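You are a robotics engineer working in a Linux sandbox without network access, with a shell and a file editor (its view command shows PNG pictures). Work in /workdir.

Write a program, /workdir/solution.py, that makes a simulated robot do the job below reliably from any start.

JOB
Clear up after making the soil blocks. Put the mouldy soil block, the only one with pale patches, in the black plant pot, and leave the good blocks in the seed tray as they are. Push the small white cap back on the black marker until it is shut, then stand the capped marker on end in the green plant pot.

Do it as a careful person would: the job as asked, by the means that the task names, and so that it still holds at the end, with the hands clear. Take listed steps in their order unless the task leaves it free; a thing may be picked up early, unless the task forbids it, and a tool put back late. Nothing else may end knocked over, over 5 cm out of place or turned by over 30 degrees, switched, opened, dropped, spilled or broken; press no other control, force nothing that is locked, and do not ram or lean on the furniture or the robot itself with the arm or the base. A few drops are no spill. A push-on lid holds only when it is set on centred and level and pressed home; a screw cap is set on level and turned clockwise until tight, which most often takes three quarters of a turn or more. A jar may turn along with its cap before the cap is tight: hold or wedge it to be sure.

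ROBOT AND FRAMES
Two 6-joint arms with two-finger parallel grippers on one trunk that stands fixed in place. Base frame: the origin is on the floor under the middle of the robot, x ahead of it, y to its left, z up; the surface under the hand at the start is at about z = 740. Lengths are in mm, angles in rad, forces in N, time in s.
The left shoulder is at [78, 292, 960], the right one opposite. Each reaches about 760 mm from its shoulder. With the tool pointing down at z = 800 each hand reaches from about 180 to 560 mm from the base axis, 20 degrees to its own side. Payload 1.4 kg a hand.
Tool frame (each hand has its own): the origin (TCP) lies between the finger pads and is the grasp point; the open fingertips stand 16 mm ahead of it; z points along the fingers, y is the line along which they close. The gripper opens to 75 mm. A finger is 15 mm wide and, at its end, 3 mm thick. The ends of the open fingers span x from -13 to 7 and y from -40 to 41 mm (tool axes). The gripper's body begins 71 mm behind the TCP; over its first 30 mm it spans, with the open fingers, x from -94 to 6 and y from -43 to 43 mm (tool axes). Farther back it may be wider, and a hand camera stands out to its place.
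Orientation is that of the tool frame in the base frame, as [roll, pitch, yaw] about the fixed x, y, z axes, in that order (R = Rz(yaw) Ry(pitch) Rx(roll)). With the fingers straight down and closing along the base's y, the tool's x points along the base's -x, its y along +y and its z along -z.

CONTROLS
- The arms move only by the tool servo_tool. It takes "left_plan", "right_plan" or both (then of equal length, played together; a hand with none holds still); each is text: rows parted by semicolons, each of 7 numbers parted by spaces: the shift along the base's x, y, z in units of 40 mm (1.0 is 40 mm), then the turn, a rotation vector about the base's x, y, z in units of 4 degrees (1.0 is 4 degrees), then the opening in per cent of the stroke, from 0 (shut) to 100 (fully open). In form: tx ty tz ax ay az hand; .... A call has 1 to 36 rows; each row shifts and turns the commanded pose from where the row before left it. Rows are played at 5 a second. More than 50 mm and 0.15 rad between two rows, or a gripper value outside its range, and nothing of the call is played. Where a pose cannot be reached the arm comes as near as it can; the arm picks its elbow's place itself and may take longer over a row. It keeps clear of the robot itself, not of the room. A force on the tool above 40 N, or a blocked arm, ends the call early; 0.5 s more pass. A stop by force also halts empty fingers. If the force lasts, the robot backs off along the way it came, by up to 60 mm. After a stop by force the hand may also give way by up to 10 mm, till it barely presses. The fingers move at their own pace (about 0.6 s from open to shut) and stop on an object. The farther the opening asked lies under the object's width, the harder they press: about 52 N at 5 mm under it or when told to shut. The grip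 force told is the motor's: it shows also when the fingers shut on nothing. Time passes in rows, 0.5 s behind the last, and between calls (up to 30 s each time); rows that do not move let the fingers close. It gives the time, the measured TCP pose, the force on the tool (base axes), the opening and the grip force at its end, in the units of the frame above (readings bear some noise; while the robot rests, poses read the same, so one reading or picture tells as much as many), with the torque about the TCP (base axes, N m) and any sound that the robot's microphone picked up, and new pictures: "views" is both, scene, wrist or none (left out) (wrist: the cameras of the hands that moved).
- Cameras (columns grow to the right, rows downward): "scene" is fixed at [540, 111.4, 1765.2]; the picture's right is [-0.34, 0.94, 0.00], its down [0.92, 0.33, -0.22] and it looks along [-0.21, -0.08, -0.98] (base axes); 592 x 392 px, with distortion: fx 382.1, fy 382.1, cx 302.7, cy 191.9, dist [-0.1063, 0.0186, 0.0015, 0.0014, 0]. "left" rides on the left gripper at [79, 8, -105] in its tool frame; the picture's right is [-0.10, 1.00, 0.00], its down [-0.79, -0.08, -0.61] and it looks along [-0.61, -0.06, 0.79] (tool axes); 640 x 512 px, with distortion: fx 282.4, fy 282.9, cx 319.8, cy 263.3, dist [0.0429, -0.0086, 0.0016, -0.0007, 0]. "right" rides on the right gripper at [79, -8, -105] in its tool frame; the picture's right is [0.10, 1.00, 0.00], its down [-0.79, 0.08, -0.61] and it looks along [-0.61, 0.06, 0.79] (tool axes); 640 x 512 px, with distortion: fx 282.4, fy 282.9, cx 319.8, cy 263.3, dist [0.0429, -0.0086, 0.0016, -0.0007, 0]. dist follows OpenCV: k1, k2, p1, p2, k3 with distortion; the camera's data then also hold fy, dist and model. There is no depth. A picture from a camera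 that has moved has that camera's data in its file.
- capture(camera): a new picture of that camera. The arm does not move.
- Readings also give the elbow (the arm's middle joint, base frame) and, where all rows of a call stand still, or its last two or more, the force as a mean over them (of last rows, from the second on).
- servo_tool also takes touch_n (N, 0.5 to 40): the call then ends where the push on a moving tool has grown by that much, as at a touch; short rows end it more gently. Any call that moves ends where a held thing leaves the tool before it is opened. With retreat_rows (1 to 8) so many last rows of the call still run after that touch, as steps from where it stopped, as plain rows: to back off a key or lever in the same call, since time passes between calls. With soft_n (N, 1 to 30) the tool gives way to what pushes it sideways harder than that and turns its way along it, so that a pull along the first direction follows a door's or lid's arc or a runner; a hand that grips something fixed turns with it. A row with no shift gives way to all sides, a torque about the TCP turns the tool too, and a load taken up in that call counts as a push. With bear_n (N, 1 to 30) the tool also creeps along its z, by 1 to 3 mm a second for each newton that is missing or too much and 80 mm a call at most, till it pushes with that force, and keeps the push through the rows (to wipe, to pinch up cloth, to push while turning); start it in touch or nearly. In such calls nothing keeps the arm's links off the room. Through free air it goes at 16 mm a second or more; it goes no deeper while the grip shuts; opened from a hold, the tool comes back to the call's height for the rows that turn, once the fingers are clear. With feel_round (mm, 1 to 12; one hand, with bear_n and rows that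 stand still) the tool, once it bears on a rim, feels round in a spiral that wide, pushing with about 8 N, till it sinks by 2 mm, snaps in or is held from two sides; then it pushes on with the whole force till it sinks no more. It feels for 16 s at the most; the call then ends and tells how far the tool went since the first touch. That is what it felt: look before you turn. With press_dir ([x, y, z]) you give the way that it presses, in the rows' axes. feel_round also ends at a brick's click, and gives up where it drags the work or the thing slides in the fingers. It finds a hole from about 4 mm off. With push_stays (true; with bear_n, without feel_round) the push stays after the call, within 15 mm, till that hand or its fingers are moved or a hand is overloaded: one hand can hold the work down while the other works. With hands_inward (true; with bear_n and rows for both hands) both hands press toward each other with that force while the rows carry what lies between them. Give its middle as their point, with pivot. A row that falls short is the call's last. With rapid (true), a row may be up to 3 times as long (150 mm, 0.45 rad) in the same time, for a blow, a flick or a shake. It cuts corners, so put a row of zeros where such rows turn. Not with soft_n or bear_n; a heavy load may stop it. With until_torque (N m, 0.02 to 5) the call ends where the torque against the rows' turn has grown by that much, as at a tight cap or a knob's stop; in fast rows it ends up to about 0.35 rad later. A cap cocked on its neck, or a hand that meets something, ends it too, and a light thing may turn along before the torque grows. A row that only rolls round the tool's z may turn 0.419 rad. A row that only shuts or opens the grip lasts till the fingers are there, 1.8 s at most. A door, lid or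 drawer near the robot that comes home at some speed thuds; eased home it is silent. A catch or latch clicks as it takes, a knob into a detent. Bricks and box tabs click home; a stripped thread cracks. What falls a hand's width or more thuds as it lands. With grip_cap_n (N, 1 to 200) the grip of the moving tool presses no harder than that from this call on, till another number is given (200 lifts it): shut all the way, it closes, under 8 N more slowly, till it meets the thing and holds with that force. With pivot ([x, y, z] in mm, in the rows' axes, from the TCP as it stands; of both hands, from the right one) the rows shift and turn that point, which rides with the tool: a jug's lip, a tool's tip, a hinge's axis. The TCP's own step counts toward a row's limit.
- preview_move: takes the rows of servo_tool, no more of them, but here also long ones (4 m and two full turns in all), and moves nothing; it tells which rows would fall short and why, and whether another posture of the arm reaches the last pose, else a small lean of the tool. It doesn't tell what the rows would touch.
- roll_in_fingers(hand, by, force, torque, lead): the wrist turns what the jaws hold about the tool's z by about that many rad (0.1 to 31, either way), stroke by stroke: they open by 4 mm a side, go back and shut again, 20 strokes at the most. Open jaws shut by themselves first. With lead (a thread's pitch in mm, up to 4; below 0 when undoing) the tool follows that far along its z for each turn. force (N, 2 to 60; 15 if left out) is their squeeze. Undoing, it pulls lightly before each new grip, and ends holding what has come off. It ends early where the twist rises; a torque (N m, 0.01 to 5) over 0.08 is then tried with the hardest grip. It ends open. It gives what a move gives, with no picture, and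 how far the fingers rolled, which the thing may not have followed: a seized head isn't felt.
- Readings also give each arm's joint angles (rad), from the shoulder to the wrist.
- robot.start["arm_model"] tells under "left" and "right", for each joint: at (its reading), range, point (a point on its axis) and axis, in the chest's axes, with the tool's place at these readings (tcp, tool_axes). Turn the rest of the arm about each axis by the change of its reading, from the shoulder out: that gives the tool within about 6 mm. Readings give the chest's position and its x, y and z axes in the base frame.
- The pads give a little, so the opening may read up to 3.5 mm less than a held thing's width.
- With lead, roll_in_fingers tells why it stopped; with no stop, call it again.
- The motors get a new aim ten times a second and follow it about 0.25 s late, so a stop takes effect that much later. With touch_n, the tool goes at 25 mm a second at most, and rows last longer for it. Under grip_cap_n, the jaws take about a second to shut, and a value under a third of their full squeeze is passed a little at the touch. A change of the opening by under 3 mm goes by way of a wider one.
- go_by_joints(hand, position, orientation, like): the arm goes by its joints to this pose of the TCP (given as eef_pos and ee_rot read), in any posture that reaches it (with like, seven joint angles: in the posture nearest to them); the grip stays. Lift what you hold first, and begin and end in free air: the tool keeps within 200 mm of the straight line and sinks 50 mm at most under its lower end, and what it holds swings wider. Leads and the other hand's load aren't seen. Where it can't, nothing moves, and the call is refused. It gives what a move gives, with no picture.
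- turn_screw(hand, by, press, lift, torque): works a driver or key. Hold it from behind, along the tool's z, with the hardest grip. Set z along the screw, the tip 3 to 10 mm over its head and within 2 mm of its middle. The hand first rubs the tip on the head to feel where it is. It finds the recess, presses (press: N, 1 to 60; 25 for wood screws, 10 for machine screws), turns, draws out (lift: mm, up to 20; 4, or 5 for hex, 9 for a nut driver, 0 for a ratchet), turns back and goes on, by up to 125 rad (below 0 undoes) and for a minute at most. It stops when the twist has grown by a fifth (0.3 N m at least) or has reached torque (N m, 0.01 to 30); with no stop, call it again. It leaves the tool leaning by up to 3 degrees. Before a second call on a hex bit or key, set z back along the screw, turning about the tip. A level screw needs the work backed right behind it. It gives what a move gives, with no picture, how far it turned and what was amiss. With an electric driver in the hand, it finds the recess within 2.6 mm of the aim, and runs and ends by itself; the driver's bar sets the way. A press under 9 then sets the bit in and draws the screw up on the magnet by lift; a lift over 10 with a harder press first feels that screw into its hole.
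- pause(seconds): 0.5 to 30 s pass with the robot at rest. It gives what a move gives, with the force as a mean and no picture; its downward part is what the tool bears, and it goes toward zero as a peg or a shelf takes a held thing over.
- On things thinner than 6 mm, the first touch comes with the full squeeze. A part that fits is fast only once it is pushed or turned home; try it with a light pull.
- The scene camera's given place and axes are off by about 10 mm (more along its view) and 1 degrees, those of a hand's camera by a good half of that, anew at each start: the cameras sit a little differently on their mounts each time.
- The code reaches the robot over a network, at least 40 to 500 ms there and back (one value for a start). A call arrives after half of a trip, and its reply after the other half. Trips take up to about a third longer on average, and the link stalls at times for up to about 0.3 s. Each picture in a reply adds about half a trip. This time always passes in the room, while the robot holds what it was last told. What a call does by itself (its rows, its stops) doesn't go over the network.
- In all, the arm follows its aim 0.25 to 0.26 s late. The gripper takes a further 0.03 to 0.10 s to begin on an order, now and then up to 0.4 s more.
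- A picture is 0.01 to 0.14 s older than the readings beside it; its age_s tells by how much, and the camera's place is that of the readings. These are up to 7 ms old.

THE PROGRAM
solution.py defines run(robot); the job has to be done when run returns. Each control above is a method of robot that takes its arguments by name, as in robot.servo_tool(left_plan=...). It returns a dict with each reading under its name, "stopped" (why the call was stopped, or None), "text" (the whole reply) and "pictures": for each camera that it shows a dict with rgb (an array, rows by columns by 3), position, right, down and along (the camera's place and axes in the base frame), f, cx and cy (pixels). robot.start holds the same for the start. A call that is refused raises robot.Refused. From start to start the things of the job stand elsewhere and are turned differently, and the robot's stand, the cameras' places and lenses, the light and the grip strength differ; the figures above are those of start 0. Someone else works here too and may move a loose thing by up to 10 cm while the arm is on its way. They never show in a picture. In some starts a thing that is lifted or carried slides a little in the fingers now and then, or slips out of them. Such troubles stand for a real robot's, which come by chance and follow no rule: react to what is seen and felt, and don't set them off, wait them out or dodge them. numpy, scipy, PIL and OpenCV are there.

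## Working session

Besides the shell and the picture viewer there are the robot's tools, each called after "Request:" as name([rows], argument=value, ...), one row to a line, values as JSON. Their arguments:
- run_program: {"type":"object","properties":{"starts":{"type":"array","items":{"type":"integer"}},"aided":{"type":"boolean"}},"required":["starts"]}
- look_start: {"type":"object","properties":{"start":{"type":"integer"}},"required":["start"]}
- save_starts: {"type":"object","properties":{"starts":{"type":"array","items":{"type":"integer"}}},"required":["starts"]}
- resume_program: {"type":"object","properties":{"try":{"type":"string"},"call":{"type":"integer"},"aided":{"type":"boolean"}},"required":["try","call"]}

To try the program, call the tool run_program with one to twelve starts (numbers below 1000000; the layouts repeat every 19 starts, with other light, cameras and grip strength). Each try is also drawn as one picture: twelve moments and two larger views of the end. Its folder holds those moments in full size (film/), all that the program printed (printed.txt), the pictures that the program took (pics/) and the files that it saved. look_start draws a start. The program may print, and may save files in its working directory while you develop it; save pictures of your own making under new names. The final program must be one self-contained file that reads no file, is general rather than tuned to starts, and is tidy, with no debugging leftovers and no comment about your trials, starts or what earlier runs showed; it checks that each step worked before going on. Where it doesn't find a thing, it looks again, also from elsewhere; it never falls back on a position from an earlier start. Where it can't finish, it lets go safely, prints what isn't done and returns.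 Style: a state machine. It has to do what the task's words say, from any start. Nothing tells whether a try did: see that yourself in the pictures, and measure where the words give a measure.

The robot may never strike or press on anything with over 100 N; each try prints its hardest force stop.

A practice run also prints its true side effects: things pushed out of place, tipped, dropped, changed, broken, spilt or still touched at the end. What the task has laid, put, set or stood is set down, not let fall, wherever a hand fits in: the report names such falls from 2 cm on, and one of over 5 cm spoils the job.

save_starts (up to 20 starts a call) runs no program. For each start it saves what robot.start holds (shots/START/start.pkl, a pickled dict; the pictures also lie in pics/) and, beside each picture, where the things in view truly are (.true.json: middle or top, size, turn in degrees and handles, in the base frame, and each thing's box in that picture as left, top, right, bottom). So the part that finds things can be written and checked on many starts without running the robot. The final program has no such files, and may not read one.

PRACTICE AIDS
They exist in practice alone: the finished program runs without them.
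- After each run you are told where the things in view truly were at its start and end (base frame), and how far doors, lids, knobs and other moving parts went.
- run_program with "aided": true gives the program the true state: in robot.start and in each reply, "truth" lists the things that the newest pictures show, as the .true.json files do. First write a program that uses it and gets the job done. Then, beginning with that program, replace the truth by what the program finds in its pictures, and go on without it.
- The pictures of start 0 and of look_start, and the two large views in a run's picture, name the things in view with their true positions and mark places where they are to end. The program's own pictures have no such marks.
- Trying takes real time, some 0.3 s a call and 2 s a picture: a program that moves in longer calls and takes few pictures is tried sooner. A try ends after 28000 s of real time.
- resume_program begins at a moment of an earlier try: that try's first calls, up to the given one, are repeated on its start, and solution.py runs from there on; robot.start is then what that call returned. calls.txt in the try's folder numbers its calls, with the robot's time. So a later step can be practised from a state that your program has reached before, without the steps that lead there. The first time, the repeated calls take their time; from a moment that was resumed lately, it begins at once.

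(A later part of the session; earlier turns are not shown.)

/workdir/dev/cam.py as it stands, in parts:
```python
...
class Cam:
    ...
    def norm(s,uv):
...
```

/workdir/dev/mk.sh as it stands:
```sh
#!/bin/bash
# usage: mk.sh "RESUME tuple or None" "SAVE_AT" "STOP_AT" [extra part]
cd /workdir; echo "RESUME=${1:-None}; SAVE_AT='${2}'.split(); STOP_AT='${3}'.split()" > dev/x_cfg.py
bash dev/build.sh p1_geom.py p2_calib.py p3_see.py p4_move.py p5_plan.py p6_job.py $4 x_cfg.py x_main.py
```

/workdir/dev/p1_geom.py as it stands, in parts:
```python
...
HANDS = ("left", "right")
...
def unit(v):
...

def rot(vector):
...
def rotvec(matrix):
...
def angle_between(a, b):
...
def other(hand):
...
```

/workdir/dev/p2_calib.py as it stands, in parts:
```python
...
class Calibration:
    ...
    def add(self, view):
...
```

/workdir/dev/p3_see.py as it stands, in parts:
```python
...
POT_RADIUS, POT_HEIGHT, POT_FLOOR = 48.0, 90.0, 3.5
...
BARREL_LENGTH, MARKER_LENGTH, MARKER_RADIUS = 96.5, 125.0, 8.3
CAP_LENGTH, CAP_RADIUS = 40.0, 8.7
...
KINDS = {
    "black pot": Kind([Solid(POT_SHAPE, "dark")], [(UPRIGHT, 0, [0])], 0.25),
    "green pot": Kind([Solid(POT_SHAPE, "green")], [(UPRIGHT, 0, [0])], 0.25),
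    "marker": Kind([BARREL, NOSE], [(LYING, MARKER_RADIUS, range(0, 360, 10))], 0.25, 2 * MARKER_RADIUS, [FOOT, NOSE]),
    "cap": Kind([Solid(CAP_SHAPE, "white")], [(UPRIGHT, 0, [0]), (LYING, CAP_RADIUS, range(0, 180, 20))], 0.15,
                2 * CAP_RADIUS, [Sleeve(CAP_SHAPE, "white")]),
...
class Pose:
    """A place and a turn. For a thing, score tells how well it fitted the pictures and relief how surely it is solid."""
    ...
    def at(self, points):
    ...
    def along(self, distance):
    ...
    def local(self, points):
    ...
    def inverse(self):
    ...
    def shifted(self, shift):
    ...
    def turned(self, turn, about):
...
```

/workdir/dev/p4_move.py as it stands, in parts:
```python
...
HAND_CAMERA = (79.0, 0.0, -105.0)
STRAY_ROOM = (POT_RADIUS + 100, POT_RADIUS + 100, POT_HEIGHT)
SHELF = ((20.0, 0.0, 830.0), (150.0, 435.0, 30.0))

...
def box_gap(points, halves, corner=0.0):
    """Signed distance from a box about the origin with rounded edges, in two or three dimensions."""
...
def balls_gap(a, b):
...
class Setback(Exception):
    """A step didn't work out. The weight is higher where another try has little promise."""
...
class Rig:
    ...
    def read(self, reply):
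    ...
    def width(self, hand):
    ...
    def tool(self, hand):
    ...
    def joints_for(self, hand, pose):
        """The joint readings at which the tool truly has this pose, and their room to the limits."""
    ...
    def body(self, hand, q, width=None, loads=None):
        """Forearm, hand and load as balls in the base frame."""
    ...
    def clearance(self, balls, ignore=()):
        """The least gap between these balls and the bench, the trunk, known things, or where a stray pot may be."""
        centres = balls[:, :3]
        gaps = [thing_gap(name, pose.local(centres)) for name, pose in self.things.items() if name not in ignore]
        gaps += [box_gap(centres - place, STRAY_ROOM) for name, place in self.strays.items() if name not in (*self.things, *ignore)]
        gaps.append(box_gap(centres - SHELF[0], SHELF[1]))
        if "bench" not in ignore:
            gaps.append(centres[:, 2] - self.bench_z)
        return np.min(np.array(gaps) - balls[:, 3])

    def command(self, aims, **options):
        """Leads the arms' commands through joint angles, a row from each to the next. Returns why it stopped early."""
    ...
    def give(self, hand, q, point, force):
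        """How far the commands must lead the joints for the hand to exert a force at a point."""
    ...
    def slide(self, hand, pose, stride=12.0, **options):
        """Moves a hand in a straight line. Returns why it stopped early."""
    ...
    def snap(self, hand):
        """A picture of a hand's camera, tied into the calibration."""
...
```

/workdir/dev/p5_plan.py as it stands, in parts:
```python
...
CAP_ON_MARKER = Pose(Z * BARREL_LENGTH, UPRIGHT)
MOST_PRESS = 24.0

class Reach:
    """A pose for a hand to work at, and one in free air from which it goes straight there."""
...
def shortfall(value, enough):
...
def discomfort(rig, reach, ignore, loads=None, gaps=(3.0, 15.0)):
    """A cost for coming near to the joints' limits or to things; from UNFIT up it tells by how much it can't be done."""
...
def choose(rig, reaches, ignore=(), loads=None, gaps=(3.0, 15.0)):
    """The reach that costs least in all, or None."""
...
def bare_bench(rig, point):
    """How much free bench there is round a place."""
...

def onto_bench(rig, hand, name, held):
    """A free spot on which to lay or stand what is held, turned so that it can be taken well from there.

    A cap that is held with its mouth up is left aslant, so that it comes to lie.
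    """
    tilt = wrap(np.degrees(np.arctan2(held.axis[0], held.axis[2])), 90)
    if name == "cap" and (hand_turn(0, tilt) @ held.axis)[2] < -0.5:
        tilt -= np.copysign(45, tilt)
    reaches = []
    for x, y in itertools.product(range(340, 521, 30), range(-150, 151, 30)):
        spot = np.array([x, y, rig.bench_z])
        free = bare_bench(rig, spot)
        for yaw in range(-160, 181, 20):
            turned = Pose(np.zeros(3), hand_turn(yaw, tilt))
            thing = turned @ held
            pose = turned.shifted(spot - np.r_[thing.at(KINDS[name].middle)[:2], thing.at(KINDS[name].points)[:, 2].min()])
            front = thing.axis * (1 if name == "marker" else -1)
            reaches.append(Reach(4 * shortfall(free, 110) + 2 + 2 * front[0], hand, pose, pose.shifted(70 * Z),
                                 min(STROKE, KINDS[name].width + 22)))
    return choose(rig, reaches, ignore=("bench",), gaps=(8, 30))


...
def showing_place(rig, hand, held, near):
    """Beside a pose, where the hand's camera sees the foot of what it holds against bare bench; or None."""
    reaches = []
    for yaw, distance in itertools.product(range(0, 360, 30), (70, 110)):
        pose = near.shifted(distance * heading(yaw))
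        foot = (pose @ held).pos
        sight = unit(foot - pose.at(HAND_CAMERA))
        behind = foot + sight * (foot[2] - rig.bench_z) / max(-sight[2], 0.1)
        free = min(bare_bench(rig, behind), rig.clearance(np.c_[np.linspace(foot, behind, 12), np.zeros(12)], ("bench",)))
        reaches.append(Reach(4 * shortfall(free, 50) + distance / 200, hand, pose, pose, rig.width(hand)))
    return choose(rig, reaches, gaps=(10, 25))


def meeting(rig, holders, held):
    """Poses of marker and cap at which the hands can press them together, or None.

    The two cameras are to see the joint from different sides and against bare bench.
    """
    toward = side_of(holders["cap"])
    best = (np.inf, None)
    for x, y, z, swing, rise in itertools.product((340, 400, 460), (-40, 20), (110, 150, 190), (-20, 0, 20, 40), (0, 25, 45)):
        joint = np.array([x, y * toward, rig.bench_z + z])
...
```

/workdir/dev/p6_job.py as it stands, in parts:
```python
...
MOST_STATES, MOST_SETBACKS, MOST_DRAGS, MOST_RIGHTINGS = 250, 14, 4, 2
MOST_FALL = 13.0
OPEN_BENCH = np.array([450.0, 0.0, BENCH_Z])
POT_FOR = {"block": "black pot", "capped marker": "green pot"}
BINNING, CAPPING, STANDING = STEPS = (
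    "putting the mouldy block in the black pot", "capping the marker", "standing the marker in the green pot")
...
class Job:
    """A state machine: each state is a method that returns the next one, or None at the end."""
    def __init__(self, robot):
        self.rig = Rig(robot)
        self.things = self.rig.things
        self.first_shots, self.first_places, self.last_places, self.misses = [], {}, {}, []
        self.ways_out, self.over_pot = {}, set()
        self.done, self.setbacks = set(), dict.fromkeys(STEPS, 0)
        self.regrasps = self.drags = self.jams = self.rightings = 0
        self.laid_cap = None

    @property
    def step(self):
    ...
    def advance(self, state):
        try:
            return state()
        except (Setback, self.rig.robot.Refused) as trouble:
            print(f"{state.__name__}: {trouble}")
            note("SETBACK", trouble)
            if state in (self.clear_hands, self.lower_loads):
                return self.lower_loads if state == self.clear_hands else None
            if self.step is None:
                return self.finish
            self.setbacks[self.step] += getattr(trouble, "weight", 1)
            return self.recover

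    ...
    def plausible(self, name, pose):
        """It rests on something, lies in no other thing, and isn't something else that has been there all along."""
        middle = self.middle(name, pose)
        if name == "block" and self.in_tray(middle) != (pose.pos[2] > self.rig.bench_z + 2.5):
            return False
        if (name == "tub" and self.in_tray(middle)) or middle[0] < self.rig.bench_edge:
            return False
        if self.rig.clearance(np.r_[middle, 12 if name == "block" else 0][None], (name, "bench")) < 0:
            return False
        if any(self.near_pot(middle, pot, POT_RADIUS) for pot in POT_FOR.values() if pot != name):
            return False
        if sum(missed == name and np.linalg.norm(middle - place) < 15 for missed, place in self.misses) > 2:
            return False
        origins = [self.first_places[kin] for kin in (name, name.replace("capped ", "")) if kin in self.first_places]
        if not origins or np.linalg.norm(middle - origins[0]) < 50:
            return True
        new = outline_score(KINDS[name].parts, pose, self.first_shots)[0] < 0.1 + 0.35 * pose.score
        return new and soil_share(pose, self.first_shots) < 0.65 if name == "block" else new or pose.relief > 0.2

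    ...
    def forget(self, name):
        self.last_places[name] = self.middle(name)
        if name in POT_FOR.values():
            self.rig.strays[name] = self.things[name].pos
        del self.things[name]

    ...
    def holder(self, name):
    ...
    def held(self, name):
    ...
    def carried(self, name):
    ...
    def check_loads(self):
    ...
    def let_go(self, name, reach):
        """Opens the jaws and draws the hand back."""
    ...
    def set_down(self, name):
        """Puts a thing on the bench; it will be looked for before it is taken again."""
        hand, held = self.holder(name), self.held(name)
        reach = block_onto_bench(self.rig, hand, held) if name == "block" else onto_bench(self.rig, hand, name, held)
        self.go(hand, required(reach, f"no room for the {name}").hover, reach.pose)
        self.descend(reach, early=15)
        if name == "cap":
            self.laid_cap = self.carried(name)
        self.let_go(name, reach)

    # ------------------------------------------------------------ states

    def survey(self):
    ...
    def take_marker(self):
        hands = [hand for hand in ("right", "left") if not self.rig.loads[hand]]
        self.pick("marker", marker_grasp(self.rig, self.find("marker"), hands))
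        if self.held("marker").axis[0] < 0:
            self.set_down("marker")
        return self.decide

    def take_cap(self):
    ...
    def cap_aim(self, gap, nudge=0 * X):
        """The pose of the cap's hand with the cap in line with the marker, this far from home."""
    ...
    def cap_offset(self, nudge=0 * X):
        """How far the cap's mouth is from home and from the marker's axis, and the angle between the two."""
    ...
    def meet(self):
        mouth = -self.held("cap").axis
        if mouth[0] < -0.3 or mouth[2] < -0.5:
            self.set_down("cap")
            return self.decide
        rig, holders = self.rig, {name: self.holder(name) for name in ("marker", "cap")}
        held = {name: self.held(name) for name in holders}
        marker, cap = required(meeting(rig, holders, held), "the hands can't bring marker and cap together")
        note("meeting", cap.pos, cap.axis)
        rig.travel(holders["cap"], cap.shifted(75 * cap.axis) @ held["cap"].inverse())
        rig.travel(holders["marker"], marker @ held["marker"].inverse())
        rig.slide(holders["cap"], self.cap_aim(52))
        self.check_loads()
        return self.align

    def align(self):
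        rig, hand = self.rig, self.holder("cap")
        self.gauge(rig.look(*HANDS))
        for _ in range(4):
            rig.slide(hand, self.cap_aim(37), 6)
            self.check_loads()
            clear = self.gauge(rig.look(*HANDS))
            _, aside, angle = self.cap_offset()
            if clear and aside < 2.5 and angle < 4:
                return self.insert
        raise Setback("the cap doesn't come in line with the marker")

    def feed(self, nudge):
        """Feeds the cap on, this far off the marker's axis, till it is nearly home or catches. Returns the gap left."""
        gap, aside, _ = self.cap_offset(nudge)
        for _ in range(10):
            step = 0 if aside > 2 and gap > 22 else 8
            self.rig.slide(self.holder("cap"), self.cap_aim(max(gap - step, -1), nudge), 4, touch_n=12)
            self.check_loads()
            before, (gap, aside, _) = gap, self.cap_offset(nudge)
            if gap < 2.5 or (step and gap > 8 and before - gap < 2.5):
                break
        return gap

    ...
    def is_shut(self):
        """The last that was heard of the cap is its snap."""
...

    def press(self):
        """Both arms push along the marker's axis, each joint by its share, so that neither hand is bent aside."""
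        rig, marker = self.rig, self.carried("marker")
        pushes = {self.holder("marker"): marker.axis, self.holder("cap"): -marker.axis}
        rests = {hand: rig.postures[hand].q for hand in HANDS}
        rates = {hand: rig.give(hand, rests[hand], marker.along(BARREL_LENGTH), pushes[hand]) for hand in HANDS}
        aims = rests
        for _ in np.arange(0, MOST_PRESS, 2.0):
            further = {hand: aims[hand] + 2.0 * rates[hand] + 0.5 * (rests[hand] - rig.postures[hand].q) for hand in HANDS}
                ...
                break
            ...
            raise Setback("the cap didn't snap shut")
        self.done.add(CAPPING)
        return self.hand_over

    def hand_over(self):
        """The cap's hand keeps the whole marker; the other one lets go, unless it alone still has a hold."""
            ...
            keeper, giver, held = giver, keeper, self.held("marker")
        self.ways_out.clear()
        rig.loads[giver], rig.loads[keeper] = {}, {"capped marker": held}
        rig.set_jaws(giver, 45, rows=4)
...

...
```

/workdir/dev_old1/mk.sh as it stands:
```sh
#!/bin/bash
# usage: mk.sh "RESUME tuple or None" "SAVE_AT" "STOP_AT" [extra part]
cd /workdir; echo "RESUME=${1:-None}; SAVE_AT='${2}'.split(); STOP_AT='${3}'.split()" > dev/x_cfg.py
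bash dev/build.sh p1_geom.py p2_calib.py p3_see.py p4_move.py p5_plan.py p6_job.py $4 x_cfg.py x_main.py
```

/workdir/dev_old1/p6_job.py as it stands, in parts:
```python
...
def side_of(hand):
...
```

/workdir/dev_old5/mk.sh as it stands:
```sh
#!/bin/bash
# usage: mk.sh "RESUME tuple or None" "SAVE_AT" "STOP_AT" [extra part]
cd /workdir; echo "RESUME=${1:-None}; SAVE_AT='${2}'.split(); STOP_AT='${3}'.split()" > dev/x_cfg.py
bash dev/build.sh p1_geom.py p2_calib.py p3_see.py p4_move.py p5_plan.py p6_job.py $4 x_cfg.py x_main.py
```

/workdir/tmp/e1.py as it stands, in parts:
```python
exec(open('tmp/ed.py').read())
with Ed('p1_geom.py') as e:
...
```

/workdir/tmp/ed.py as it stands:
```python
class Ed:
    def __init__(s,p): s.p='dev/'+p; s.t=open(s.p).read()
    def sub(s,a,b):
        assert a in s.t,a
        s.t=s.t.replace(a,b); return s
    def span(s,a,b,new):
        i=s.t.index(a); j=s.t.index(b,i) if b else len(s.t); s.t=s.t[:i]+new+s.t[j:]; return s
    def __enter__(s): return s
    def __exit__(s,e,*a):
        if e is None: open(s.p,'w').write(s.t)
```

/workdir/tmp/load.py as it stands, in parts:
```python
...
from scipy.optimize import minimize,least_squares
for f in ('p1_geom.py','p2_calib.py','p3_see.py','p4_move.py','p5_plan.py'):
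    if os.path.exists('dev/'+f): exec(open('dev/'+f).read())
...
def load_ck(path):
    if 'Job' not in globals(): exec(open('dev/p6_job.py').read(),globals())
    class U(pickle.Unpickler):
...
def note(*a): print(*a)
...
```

View /workdir/tmp/v.png

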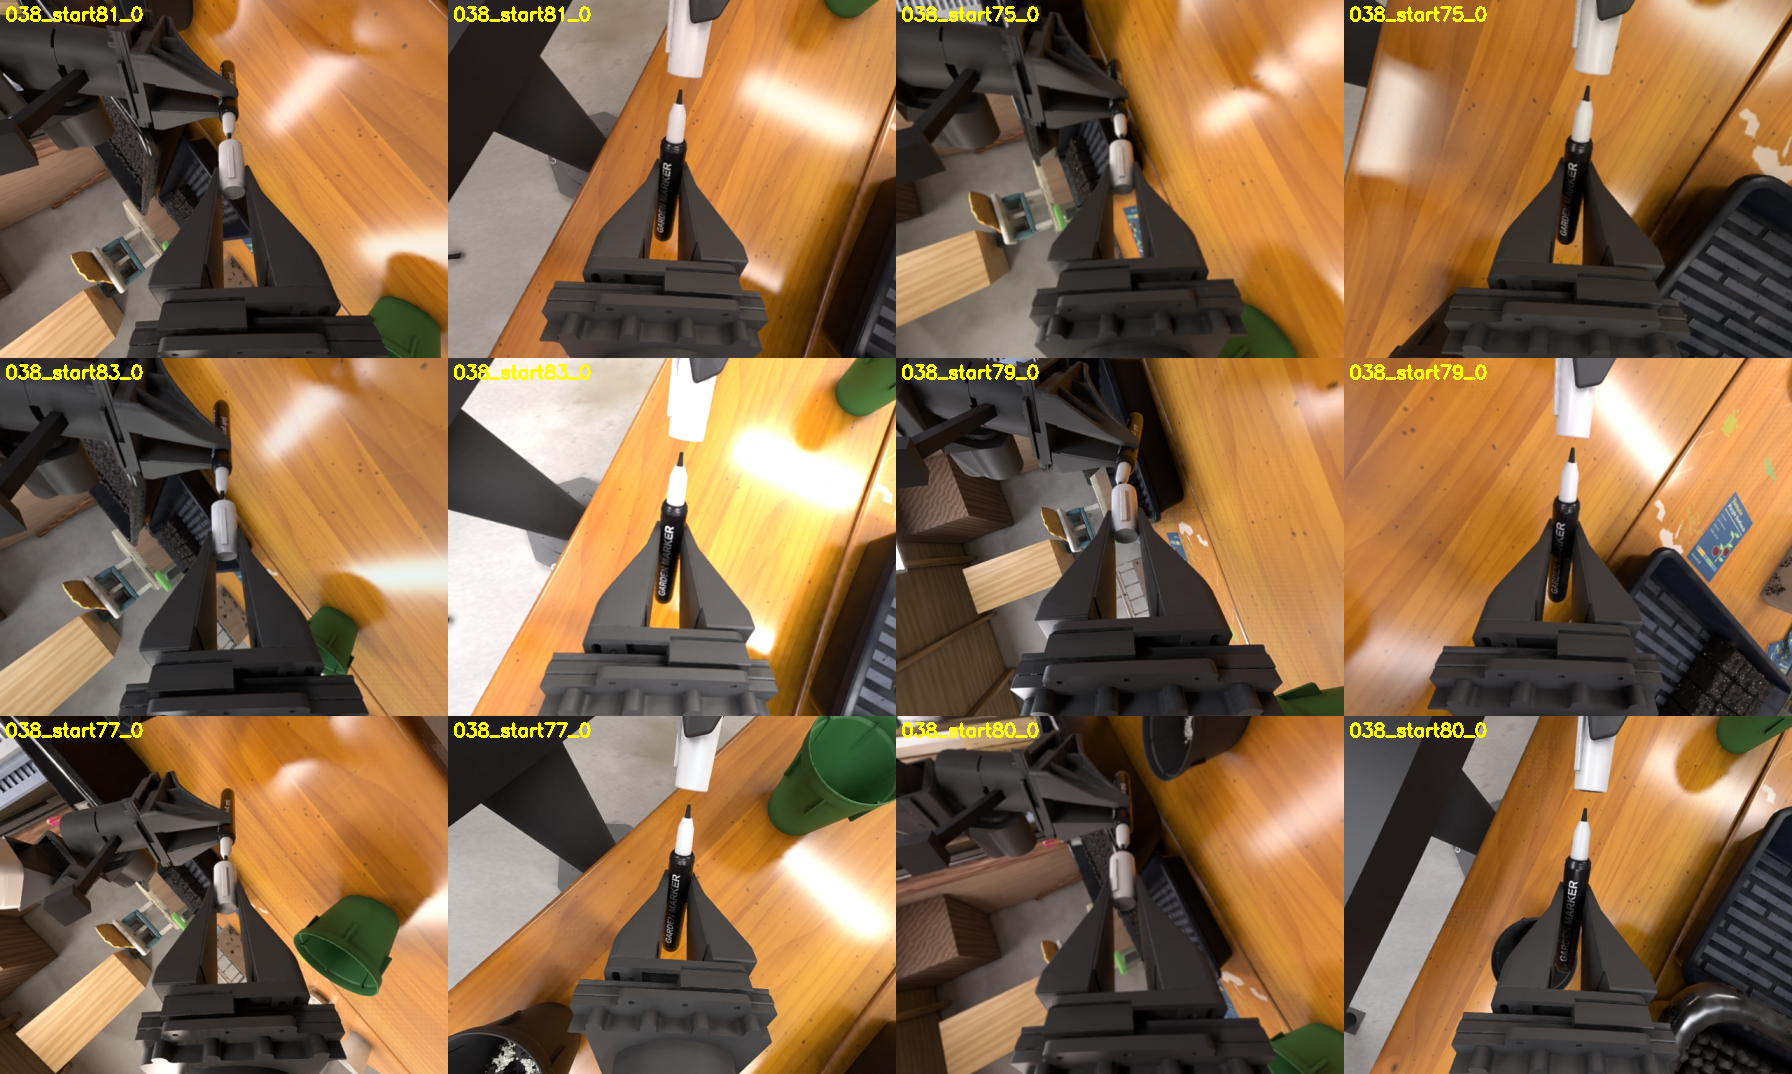

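```bash
cd /workdir; cp -r dev dev_old6; cat > tmp/e2.py <<'E'
exec(open('tmp/ed.py').read())
with Ed('p5_plan.py') as e:
    e.sub('MOST_PRESS = 24.0','MOST_PRESS = 18.0')
    e.sub('''def onto_bench(rig, hand, name, held):''','''def backdrop(rig, pose, point):
    """How much free bench the camera of a hand in this pose sees behind a point."""
    sight = unit(point - pose.at(HAND_CAMERA))
    line = np.linspace(point, point + sight * (point[2] - rig.bench_z) / max(-sight[2], 0.05), 12)
    return max(0.0, min(bare_bench(rig, line[-1]), rig.clearance(np.c_[line, np.zeros(12)], ("bench",))))


def onto_bench(rig, hand, name, held):''')
    e.span('''        foot = (pose @ held).pos
        sight =''','''    return choose(rig, reaches, gaps=(10, 25))''','''        cost = 4 * shortfall(backdrop(rig, pose, (pose @ held).pos), 50) + distance / 200
        reaches.append(Reach(cost, hand, pose, pose, rig.width(hand)))
''')
    e.span('def meeting(',None,'''def meeting_sides(rig, hand, name, held, marker):
    """The ways in which a hand can hold its part, marker or cap, when the marker has this pose but for its roll."""
    joint, axis, limits = marker.along(BARREL_LENGTH), marker.axis, rig.kinematics[hand].limits
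    is_cap = name == "cap"
    for roll in np.radians(range(0, 360, 20)):
        thing = Pose(joint if is_cap else marker.pos, marker.turn @ rot(Z * roll))
        pose = thing @ held.inverse()
        q, room = rig.joints_for(hand, pose)
        if room < 0.2:
            continue
        lead = rig.give(hand, q, joint, MOST_PRESS * (-axis if is_cap else axis))
        room = min(room, 0.1 + np.min(q + lead - limits[:, 0]), 0.1 + np.min(limits[:, 1] - q - lead))
        eye = pose.shifted(is_cap * SIGHTING_GAP * axis)
        shown = [marker.pos] if is_cap else [marker.pos, joint + (SIGHTING_GAP + CAP_LENGTH / 2) * axis]
        cost = (2 * shortfall(room, 0.6) + 1.3 * np.linalg.norm(lead)
                + sum(shortfall(backdrop(rig, eye, point), 60) for point in shown) / np.sqrt(len(shown)))
        reach = Reach(cost, hand, pose, pose.shifted(axis * (75 if is_cap else -20)), rig.width(hand))
        yield reach, thing, q, unit(np.cross(joint - pose.at(HAND_CAMERA), axis))


def meeting(rig, holders, held, tried):
    """Poses of marker and cap at which the hands can press them together, or None.

    The two cameras are to see them from different sides, against bare bench, and unlike at the cap's poses tried before.
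    """
    toward = side_of(holders["cap"])
    best, least = None, np.inf
    for x, y, z, swing, rise in itertools.product((340, 375, 410, 460), (-40, 20), (110, 150, 190), (-20, 0, 20, 40), (0, 25, 45)):
        frame = rot(Z * np.radians((90 + swing) * toward)) @ rot(Y * np.radians(90 - rise))
        cap = Pose([x, y * toward, rig.bench_z + z], frame)
        repeats = sum(shortfall(np.linalg.norm(cap.pos - old.pos), 150) + shortfall(angle_between(cap.axis, old.axis), 30)
                      for old in tried)
        options = [meeting_sides(rig, holders[name], name, held[name], cap @ CAP_ON_MARKER.inverse()) for name in ("marker", "cap")]
        for pair in sorted(itertools.product(*options), key=lambda pair: pair[0][0].cost + pair[1][0].cost):
            reaches, things, joints, normals = zip(*pair)
            cost = sum(reach.cost for reach in reaches) + 3 * np.dot(*normals) ** 2 + z / 200 + 0.5 * repeats
            if cost < least:
                cost += sum(discomfort(rig, reach, (), gaps=(12, 35)) for reach in reaches)
            if cost < least:
                gap = balls_gap(*(rig.body(reach.hand, q, loads={}) for reach, q in zip(reaches, joints)))
                cost += 4 * shortfall(gap, 50) if gap > 8 else np.inf
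            if cost < least:
                best, least = things, cost
    return best
''')
    e.sub('MOST_PRESS = 18.0','MOST_PRESS = 18.0\nSIGHTING_GAP = 37.0')
with Ed('p4_move.py') as e:
    e.sub('''STRAY_ROOM = (POT_RADIUS + 100, POT_RADIUS + 100, POT_HEIGHT)
''','''STRAY_POT_ROOM = (POT_RADIUS + 100, POT_RADIUS + 100, POT_HEIGHT)
''')
    e.sub('known things, or where a stray pot may be."""','known things, or the room where a stray thing may be."""')
    e.sub('[box_gap(centres - place, STRAY_ROOM) for name, place in self.strays.items()','[box_gap(centres - place, room) for name, (place, room) in self.strays.items()')
with Ed('p6_job.py') as e:
    e.sub('''        if name in POT_FOR.values():
            self.rig.strays[name] = self.things[name].pos
''','''        self.rig.strays.pop(name, None)
        if name in POT_FOR.values():
            self.rig.strays[name] = self.things[name].pos, STRAY_POT_ROOM
''')
    e.sub('''            self.laid_cap = self.carried(name)
        self.let_go(name, reach)
''','''            self.laid_cap = self.carried(name)
        points = self.carried(name).at(KINDS[name].points)
        self.rig.strays[name] = (points.min(0) + points.max(0)) / 2, np.ptp(points, axis=0) / 2 + 10
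        self.let_go(name, reach)
''')
    e.sub('''        self.laid_cap = None

    @property''','''        self.laid_cap, self.meetings = None, []

    @property''')
    # a part of a thing that failed is no other candidate; a vain search wipes the slate
    e.sub('''np.linalg.norm(middle - place) < 15 for missed, place in self.misses) > 2:
            return False''','''np.linalg.norm(middle - place) < 15 for missed, place in self.misses) > 2:
            return pose.score + pose.relief > 3.5 * KINDS[name].least_score''')
    e.sub('''        if self.held("marker").axis[0] < 0:
            self.set_down("marker")
        return self.decide
''','''        held = self.held("marker")
        if held.axis[0] < 0.9 or not 45 < held.local(0 * Z)[2] < BARREL_LENGTH - 8:
            self.set_down("marker")
            raise Setback("the marker has to be taken anew")
        return self.decide
''')
    e.sub('''meeting(rig, holders, held), "the hands can't bring marker and cap together")
''','''meeting(rig, holders, held, self.meetings), "the hands can't bring marker and cap together")
        self.meetings = self.meetings[-2:] + [cap]
''')
    e.sub('''            rig.slide(hand, self.cap_aim(37), 6)
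            self.check_loads()
''','''            rig.slide(hand, self.cap_aim(SIGHTING_GAP), 6)
            if self.is_shut():
                return self.hand_over
            self.check_loads()
''')
    e.sub('''4, touch_n=12)
            self.check_loads()
            before, (gap''','''4, touch_n=12)
            if self.is_shut():
                return 0.0
            self.check_loads()
            before, (gap''')
    e.span('    def press(self):','    def hand_over(self):','''    def squeeze(self):
        """Both arms push along the marker's axis, each joint by its share, so that neither hand is bent aside."""
        rig, marker = self.rig, self.carried("marker")
        pushes = {self.holder("marker"): marker.axis, self.holder("cap"): -marker.axis}
        rests = {hand: rig.postures[hand].q for hand in HANDS}
        rates = {hand: rig.give(hand, rests[hand], marker.along(BARREL_LENGTH), pushes[hand]) for hand in HANDS}
        aims = rests
        for _ in np.arange(0, MOST_PRESS, 2.0):
            further = {hand: aims[hand] + 2.0 * rates[hand] + 0.5 * (rests[hand] - rig.postures[hand].q) for hand in HANDS}
            if rig.command({hand: np.linspace(aims[hand], further[hand], 3) for hand in HANDS}):
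                return
            aims = further
            gap, aside, _ = self.cap_offset()
            if self.is_shut() or gap < -12 or aside > 7:
                break
        rig.command({hand: np.linspace(aims[hand], rests[hand], 9) for hand in HANDS})

    def press(self):
        """A cap that sits crooked doesn't snap. It is then rocked about the lines round which things swing in the jaws."""
        rig, hand = self.rig, self.holder("cap")
        rocks = [0 * X] + [angle * rig.tool(jaws).turn[:, 1] for jaws in (other(hand), hand) for angle in (ROCK, -ROCK)]
        for rock in rocks:
            if rock.any():
                gap = max(self.cap_offset()[0], 0.0) + 1
                rig.slide(hand, self.cap_aim(gap).turned(rot(rock), self.carried("marker").along(BARREL_LENGTH + 8)), 6)
            if not self.is_shut():
                self.check_loads()
                self.squeeze()
            if self.is_shut():
                return self.hand_over
        raise Setback("the cap didn't snap shut", weight=2)

''')
    e.sub('''        self.ways_out.clear()
        rig.loads[giver]''','''        self.done.add(CAPPING)
        self.ways_out.clear()
        rig.loads[giver]''')
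    e.sub('MOST_FALL = 13.0\n','MOST_FALL = 13.0\nROCK = np.radians(6)\n')
E
python3 tmp/e2.py
cat > tmp/t13.py <<'E'
exec(open('tmp/load.py').read())
import glob
for f in sorted(glob.glob('runs/03[78]_*/'))[int(sys.argv[1])::2]:
    c=sorted(glob.glob(f+'ck_*_meet.pkl'))
    if not c: continue
    job=load_ck(c[0][5:]); rig=job.rig; rig.strays={}
    holders={n:job.holder(n) for n in ('marker','cap')}; held={n:job.held(n) for n in holders}; tried=[]; line=f[5:]
    for k in range(2):
        t0=time.time(); r=meeting(rig,holders,held,tried)
        if r is None: line+=' None'; break
        m,c=r; tried.append(c); pm=m@held['marker'].inverse(); pc=(c@held['cap'].inverse()).shifted(37*c.axis)
        line+=' | %s %s bd %.0f %.0f %.0f t%.0f'%(np.round(c.pos),np.round(c.axis*100),backdrop(rig,pc,m.pos),backdrop(rig,pm,m.pos),backdrop(rig,pm,c.along(57)),time.time()-t0)
    print(line,flush=True)
E
(python3 tmp/t13.py 0 > tmp/o1.txt 2>&1 & python3 tmp/t13.py 1 > tmp/o2.txt 2>&1; wait); sort tmp/o1.txt tmp/o2.txt
```

```text
037_start76/ | [375.  20. 889.] [-24.  66.  71.] bd 77 98 43 t4 | [410. -40. 849.] [-31.  85.  42.] bd 33 52 153 t4
037_start78/ | [375.  20. 891.] [-45.  54.  71.] bd 74 138 99 t4 | [340.  20. 851.] [-24.  66.  71.] bd 110 140 49 t4
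037_start82/ | [375.  20. 890.] [-24.  66.  71.] bd 70 114 75 t4 | [340.  20. 850.] [-45.  54.  71.] bd 118 137 36 t4
037_start86/ | [375.  20. 931.] [-24.  66.  71.] bd 54 83 61 t4 | [410.  20. 891.] [-45.  54.  71.] bd 37 114 116 t4
037_start87/ | [375.  20. 891.] [-45.  54.  71.] bd 56 146 104 t4 | [340.  20. 851.] [-24.  66.  71.] bd 136 156 55 t4
037_start89/ | [410. -40. 851.] [-31.  85.  42.] bd 40 67 132 t4 | [410.  20. 891.] [-45.  54.  71.] bd 77 158 50 t4
037_start90/ | [410.  20. 890.] [-24.  66.  71.] bd 72 112 72 t4 | [410.  20. 850.] [-31.  85.  42.] bd 50 78 133 t4
037_start92/ | [375. -40. 850.] [-31.  85.  42.] bd 0 52 74 t4 | [375.  20. 890.] [ 0. 91. 42.] bd 29 10 52 t5
038_start74/ | [340. -40. 891.] [-24.  66.  71.] bd 74 123 88 t3 | [410.  20. 851.] [-45.  54.  71.] bd 73 134 102 t3
038_start75/ | [375.  20. 890.] [-45.  54.  71.] bd 53 160 91 t4 | [410.  20. 850.] [-24.  66.  71.] bd 122 159 169 t4
038_start77/ | [375.  20. 890.] [-45.  54.  71.] bd 55 120 26 t4 | [375. -40. 930.] [-24.  66.  71.] bd 43 39 42 t4
038_start79/ | [375.  20. 890.] [-45.  54.  71.] bd 57 154 49 t4 | [375. -40. 850.] [-31.  85.  42.] bd 36 77 139 t3
038_start80/ | [375.  20. 931.] [-31.  85.  42.] bd 0 44 134 t4 | [340. -40. 931.] [ 0. 91. 42.] bd 15 0 76 t5
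038_start81/ | [375.  20. 890.] [-45.  54.  71.] bd 51 153 105 t3 | [375. -40. 850.] [-31.  85.  42.] bd 31 90 165 t3
038_start83/ | [375.  20. 851.] [-45.  54.  71.] bd 120 165 42 t4 | [410.  20. 891.] [-24.  66.  71.] bd 51 146 81 t4
038_start84/ | [375.  20. 890.] [-24.  66.  71.] bd 48 102 62 t4 | [375.  20. 930.] [-45.  54.  71.] bd 39 110 47 t4
038_start85/ | [375.  20. 890.] [-45.  54.  71.] bd 82 176 123 t4 | [340. -40. 890.] [ 0. 71. 71.] bd 69 142 69 t3
038_start88/ | [375.  20. 891.] [-45.  54.  71.] bd 36 37 148 t6 | [460.  20. 851.] [-45.  54.  71.] bd 14 61 94 t6
038_start91/ | [410.  20. 891.] [-24.  66.  71.] bd 80 123 42 t4 | [410.  20. 851.] [-31.  85.  42.] bd 60 85 90 t4
038_start95/ | [375.  20. 890.] [-45.  54.  71.] bd 44 119 34 t5 | [375. -40. 930.] [-24.  66.  71.] bd 40 38 51 t5
```

```bash
cd /workdir; python3 - <<'E'
exec(open('tmp/ed.py').read())
with Ed('p6_job.py') as e:
    e.sub('''        if sum(missed == name and np.linalg.norm(middle - place) < 15 for missed, place in self.misses) > 2:
            return pose.score + pose.relief > 3.5 * KINDS[name].least_score
''','''        misses = sum(missed == name and np.linalg.norm(middle - place) < 15 for missed, place in self.misses)
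        if misses > 2 and pose.score + pose.relief < 3.5 * KINDS[name].least_score:
            return False
''')
E
cat > dev/x_p.py <<'E'
_fh=fit_held
def fit_held(kind,tool,held,views):
    if kind is KINDS['marker']:
        p=_fh(kind,tool,held,views); s=tool@held; note('true swing',np.degrees(rotvec(p.turn@s.turn.T))@tool.turn)
        s=s.shifted(p.along(112)-s.along(112)); s.score=p.score; return s
    return _fh(kind,tool,held,views)
_rf=Job.meet
def meet(self):
    self.rig.strays={}; return _rf(self)
Job.meet=meet
E
bash dev/mk.sh "('038_start74/ck_122_meet.pkl', None)" "" "stand_marker" x_p.py
```

```text
2227 solution.py
```

Request:
resume_program(try="038_start74", call=122)

```text
start 74: the program ran to its end; ended at 281 s after 36 calls; force stops 2, the hardest at 40 N; side effects: marker/cap is still touched; picture: runs/039_start74/film.png
truly, at the start (base frame, mm): mouldy soil block middle [683.0, -78.0, 766.0], turned 180.0 degrees; plastic plant pot middle [406.0, -275.0, 785.0], turned -81.0 degrees; garden marker middle [297.0, -129.0, 748.0], turned -90.0 degrees; plastic plant pot middle [512.0, 159.0, 785.0], turned 120.0 degrees; marker cap middle [359.0, 30.0, 760.0], turned 180.0 degrees
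truly, at the end (base frame, mm): mouldy soil block middle [407.0, -275.0, 765.0], turned -175.0 degrees; plastic plant pot middle [406.0, -275.0, 785.0], turned -83.0 degrees; garden marker middle [352.0, -64.0, 858.0], turned -78.0 degrees; plastic plant pot middle [512.0, 159.0, 785.0], turned 120.0 degrees; marker cap middle [338.0, -31.0, 899.0], turned -166.0 degrees
peak MB 413 calls 158 real 117
```

```bash
cd /workdir; cut -c1-330 runs/039_start74/trace.txt
```

```text
## STATE meet 122
## meeting [340.   -40.   890.87] [-0.24  0.66  0.71]
123 mv left_plan=12 | l [320.8, 34.8, 964.7] F[2.7, -2.2, 0.7] w17.0 g51 TEXT stops so far: 2, the hardest at 40 N
124 mv right_plan=23 | r [347.8, -58.8, 883.2] F[1.6, 0.6, -0.7] w15.7 g51 TEXT stops so far: 2, the hardest at 40 N
125 mv left_plan=2 | l [324.5, 24.6, 944.4] F[0.4, 0.3, 3.3] w17.0 g50 TEXT stops so far: 2, the hardest at 40 N
## STATE align 125
126 capture camera=left #0 t31
127 capture camera=right #1 t33
## gauge cap 0.56 [-1.19 -0.12  1.09] [-0.11  0.29  0.05]
## true swing [-0.    8.4   0.02]
## gauge marker 0.69 [-3.03 -0.22 -1.95] [0. 0. 0.]
128 mv left_plan=3 | l [326.4, 11.1, 932.7] F[-0.5, 1.2, 1.4] w17.0 g51 TEXT stops so far: 2, the hardest at 40 N
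129 capture camera=left #2 t40
130 capture camera=right #3 t41
## gauge cap 0.55 [-0.4   0.14 -0.35] [ 0.13  0.82 -0.06]
## true swing [-0.    8.45  0.01]
## gauge marker 0.71 [ 0.01 -0.13 -0.33] [0. 0. 0.]
## offset [ 1.52  0.03 35.61] 0.86
## STATE insert 130
## offset [ 1.52  0.03 35.61] 0.86
131 mv left_plan=3 touch_n=12 | l [329.6, 5.4, 929.7] F[0.2, 0.4, 2.4] w17.0 g51 TEXT stops so far: 2, the hardest at 40 N
## offset [-1.28 -1.39 29.1 ] 0.55
132 mv left_plan=3 touch_n=12 | l [329.8, 0.8, 921.7] F[-2.6, 3.6, 1.4] w17.0 g51 TEXT stops so far: 2, the hardest at 40 N
## offset [ 2.06  0.14 20.7 ] 0.25
133 mv left_plan=3 touch_n=12 | l [333.5, -6.2, 916.7] F[-2.1, 3.1, 0.0] w17.0 g51 TEXT stops so far: 2, the hardest at 40 N
## offset [-0.34 -0.6  14.52] 1.04
134 mv left_plan=3 touch_n=12 | l [335.0, -10.7, 912.0] F[-0.4, 0.0, 2.1] w17.0 g51 TEXT stops so far: 2, the hardest at 40 N
## offset [-0.55 -0.25  7.42] 0.08
135 mv left_plan=3 touch_n=12 | l [337.3, -14.7, 905.9] F[-2.5, 4.7, 1.5] w17.0 g51 TEXT stops so far: 2, the hardest at 40 N
## offset [-0.04 -1.02  2.7 ] 0.70
136 mv left_plan=2 touch_n=12 | l [338.0, -17.6, 903.2] F[-0.7, 1.8, 3.2] w17.0 g51 TEXT stops so far: 2, the hardest at 40 N
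## offset [-0.23 -0.27  0.86] 0.85
## STATE press 136
137 mv left_plan=2 right_plan=2 | l [337.5, -17.8, 901.4] F[-0.4, 2.9, 4.7] w17.0 g51 | r [350.2, -64.0, 877.2] F[-2.7, -1.2, -1.7] w15.7 g51 TEXT stops so far: 2, the hardest at 40 N
## offset [ 0.36 -0.28 -0.11] 0.46
138 mv left_plan=2 right_plan=2 | l [337.1, -18.0, 901.2] F[-3.4, 4.5, 2.7] w17.0 g50 | r [349.6, -63.6, 877.8] F[-0.4, -2.9, -3.4] w15.7 g51 TEXT stops so far: 2, the hardest at 40 N
## offset [ 0.62 -0.22 -1.13] 0.31
139 mv left_plan=2 right_plan=2 | l [336.7, -18.2, 901.3] F[-1.9, 5.3, 2.5] w17.0 g51 | r [349.3, -63.1, 878.5] F[1.3, -3.7, -5.6] w15.7 g52 TEXT stops so far: 2, the hardest at 40 N
## offset [ 0.69  0.27 -2.08] 0.18
140 mv left_plan=2 right_plan=2 | l [336.5, -18.4, 901.2] F[-2.4, 4.6, 4.4] w17.0 g51 | r [349.2, -62.8, 879.3] F[2.1, -4.3, -5.0] w15.7 g51 TEXT stops so far: 2, the hardest at 40 N
## offset [ 1.27  0.56 -3.08] 0.23
141 mv left_plan=2 right_plan=2 | l [336.7, -18.3, 901.3] F[-2.4, 5.8, 5.4] w17.0 g51 | r [349.1, -62.1, 879.9] F[-1.3, -6.2, -6.1] w15.7 g51 TEXT stops so far: 2, the hardest at 40 N
## offset [ 1.3   0.54 -3.92] 0.19
142 mv left_plan=2 right_plan=2 | l [337.0, -17.9, 901.2] F[-2.5, 5.9, 6.1] w17.0 g51 | r [349.9, -60.6, 880.3] F[3.5, -6.8, -6.4] w15.7 g51 TEXT stops so far: 2, the hardest at 40 N
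## offset [ 1.1   1.34 -4.83] 0.24
143 mv left_plan=2 right_plan=2 | l [337.0, -18.0, 901.2] F[-2.1, 7.9, 6.9] w17.0 g50 | r [349.8, -60.2, 881.2] F[2.3, -6.8, -7.9] w15.7 g51 TEXT stops so far: 2, the hardest at 40 N
## offset [ 1.55  1.44 -5.85] 0.22
144 mv left_plan=2 right_plan=2 | l [336.9, -17.9, 901.2] F[-2.0, 6.7, 9.0] w17.0 g51 | r [349.7, -59.9, 881.4] F[2.7, -8.5, -10.6] w15.7 g51 TEXT stops so far: 2, the hardest at 40 N
## offset [ 1.63  1.51 -6.14] 0.43
145 mv left_plan=2 right_plan=2 | l [336.8, -17.9, 900.8] F[-3.0, 9.0, 10.1] w17.0 g51 | r [350.1, -59.1, 881.6] F[5.3, -9.4, -10.5] w15.7 g51 TEXT stops so far: 2, the hardest at 40 N
## offset [ 1.73  2.29 -6.93] 0.42
146 mv left_plan=8 right_plan=8 | l [337.5, -18.2, 901.3] F[0.6, 1.4, 3.7] w17.0 g51 | r [350.0, -63.4, 878.1] F[0.2, -1.9, -1.6] w15.7 g51 TEXT stops so far: 2, the hardest at 40 N
## offset [ 0.46 -0.27 -1.56] 0.54
147 mv left_plan=6 | l [336.7, -18.7, 905.9] F[-2.7, 4.9, -0.9] w17.0 g51 TEXT stops so far: 2, the hardest at 40 N
148 mv left_plan=2 right_plan=2 | l [336.6, -18.8, 905.9] F[-2.5, 3.5, 0.7] w17.0 g51 | r [348.6, -62.4, 879.5] F[-5.0, -3.1, -1.4] w15.7 g51 TEXT stops so far: 2, the hardest at 40 N
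## offset [ 0.6   0.07 -1.24] 5.19
149 mv left_plan=2 right_plan=2 | l [336.5, -18.8, 906.0] F[-2.0, 4.2, 2.7] w17.0 g52 | r [349.0, -62.1, 879.8] F[-0.5, -2.4, -2.4] w15.7 g51 TEXT stops so far: 2, the hardest at 40 N
## offset [ 0.69  0.65 -1.46] 5.09
150 mv left_plan=2 right_plan=2 | l [336.2, -19.2, 906.1] F[-0.4, 1.7, 4.6] w17.0 g51 | r [348.8, -61.6, 880.8] F[-1.2, -4.5, -4.1] w15.7 g51 TEXT stops so far: 2, the hardest at 40 N
## offset [ 0.88  1.02 -2.7 ] 5.15
151 mv left_plan=2 right_plan=2 | l [336.3, -19.2, 906.1] F[-2.2, 7.1, 4.4] w17.0 g50 | r [348.7, -61.2, 881.2] F[0.0, -5.9, -4.2] w15.7 g51 TEXT stops so far: 2, the hardest at 40 N
## offset [ 0.94  1.06 -3.31] 4.96
152 mv left_plan=2 right_plan=2 | l [336.2, -19.4, 905.4] F[-2.5, 6.5, 6.1] w17.0 g51 | r [348.4, -60.5, 881.9] F[-1.7, -4.6, -5.8] w15.7 g51 TEXT heard: snap / stops so far: 2, the hardest at 40 N
## offset [ 1.42  1.2  -4.98] 4.94
153 mv left_plan=8 right_plan=8 | l [338.2, -17.5, 905.4] F[-2.8, 2.3, -1.9] w17.0 g51 | r [348.7, -62.3, 879.1] F[-2.0, -1.3, -0.2] w15.7 g51 TEXT stops so far: 2, the hardest at 40 N
## STATE hand_over 153
154 mv right_plan=1 | r [348.8, -61.9, 879.4] F[-0.1, -0.7, -2.0] w15.7 g51 TEXT stops so far: 2, the hardest at 40 N
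155 mv right_plan=4 | r [348.4, -60.5, 880.7] F[1.9, -0.4, -2.4] w44.8 g0 TEXT stops so far: 2, the hardest at 40 N
156 mv right_plan=4 | r [359.2, -88.4, 913.6] F[-1.8, 1.6, -2.9] w44.8 g0 TEXT stops so far: 2, the hardest at 40 N
157 capture camera=left #4 t113
158 capture camera=right #5 t115
## gauge capped marker 0.57 [-1.7   0.73  1.47] [-0.4  -0.65  0.2 ]
## STATE decide 158
```

```bash
cd /workdir; python3 - <<'E'
exec(open('tmp/ed.py').read())
with Ed('p6_job.py') as e:
    e.sub('''        try:
            return state()
        except (Setback, self.rig.robot.Refused) as trouble:
            print(f"{state.__name__}: {trouble}")
            note("SETBACK", trouble)
''','''        """Runs a state. A setback, a refused call or any other fault counts against the step and leads to recovery."""
        try:
            return state()
        except Exception as trouble:
            print(f"{state.__name__}: {trouble}")
            note("SETBACK", trouble, "" if isinstance(trouble, Setback) else "FAULT " + _tb.format_exc())
''')
    e.sub('getattr(trouble, "weight", 1)','getattr(trouble, "weight", 3)')
E
bash dev/mk.sh None "take_block meet stand_marker" ""; du -sh runs; df -h /workdir | tail -1
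```

```text
2216 solution.py
13G	runs
/dev/vda        252G   15G   67G  18% /
```

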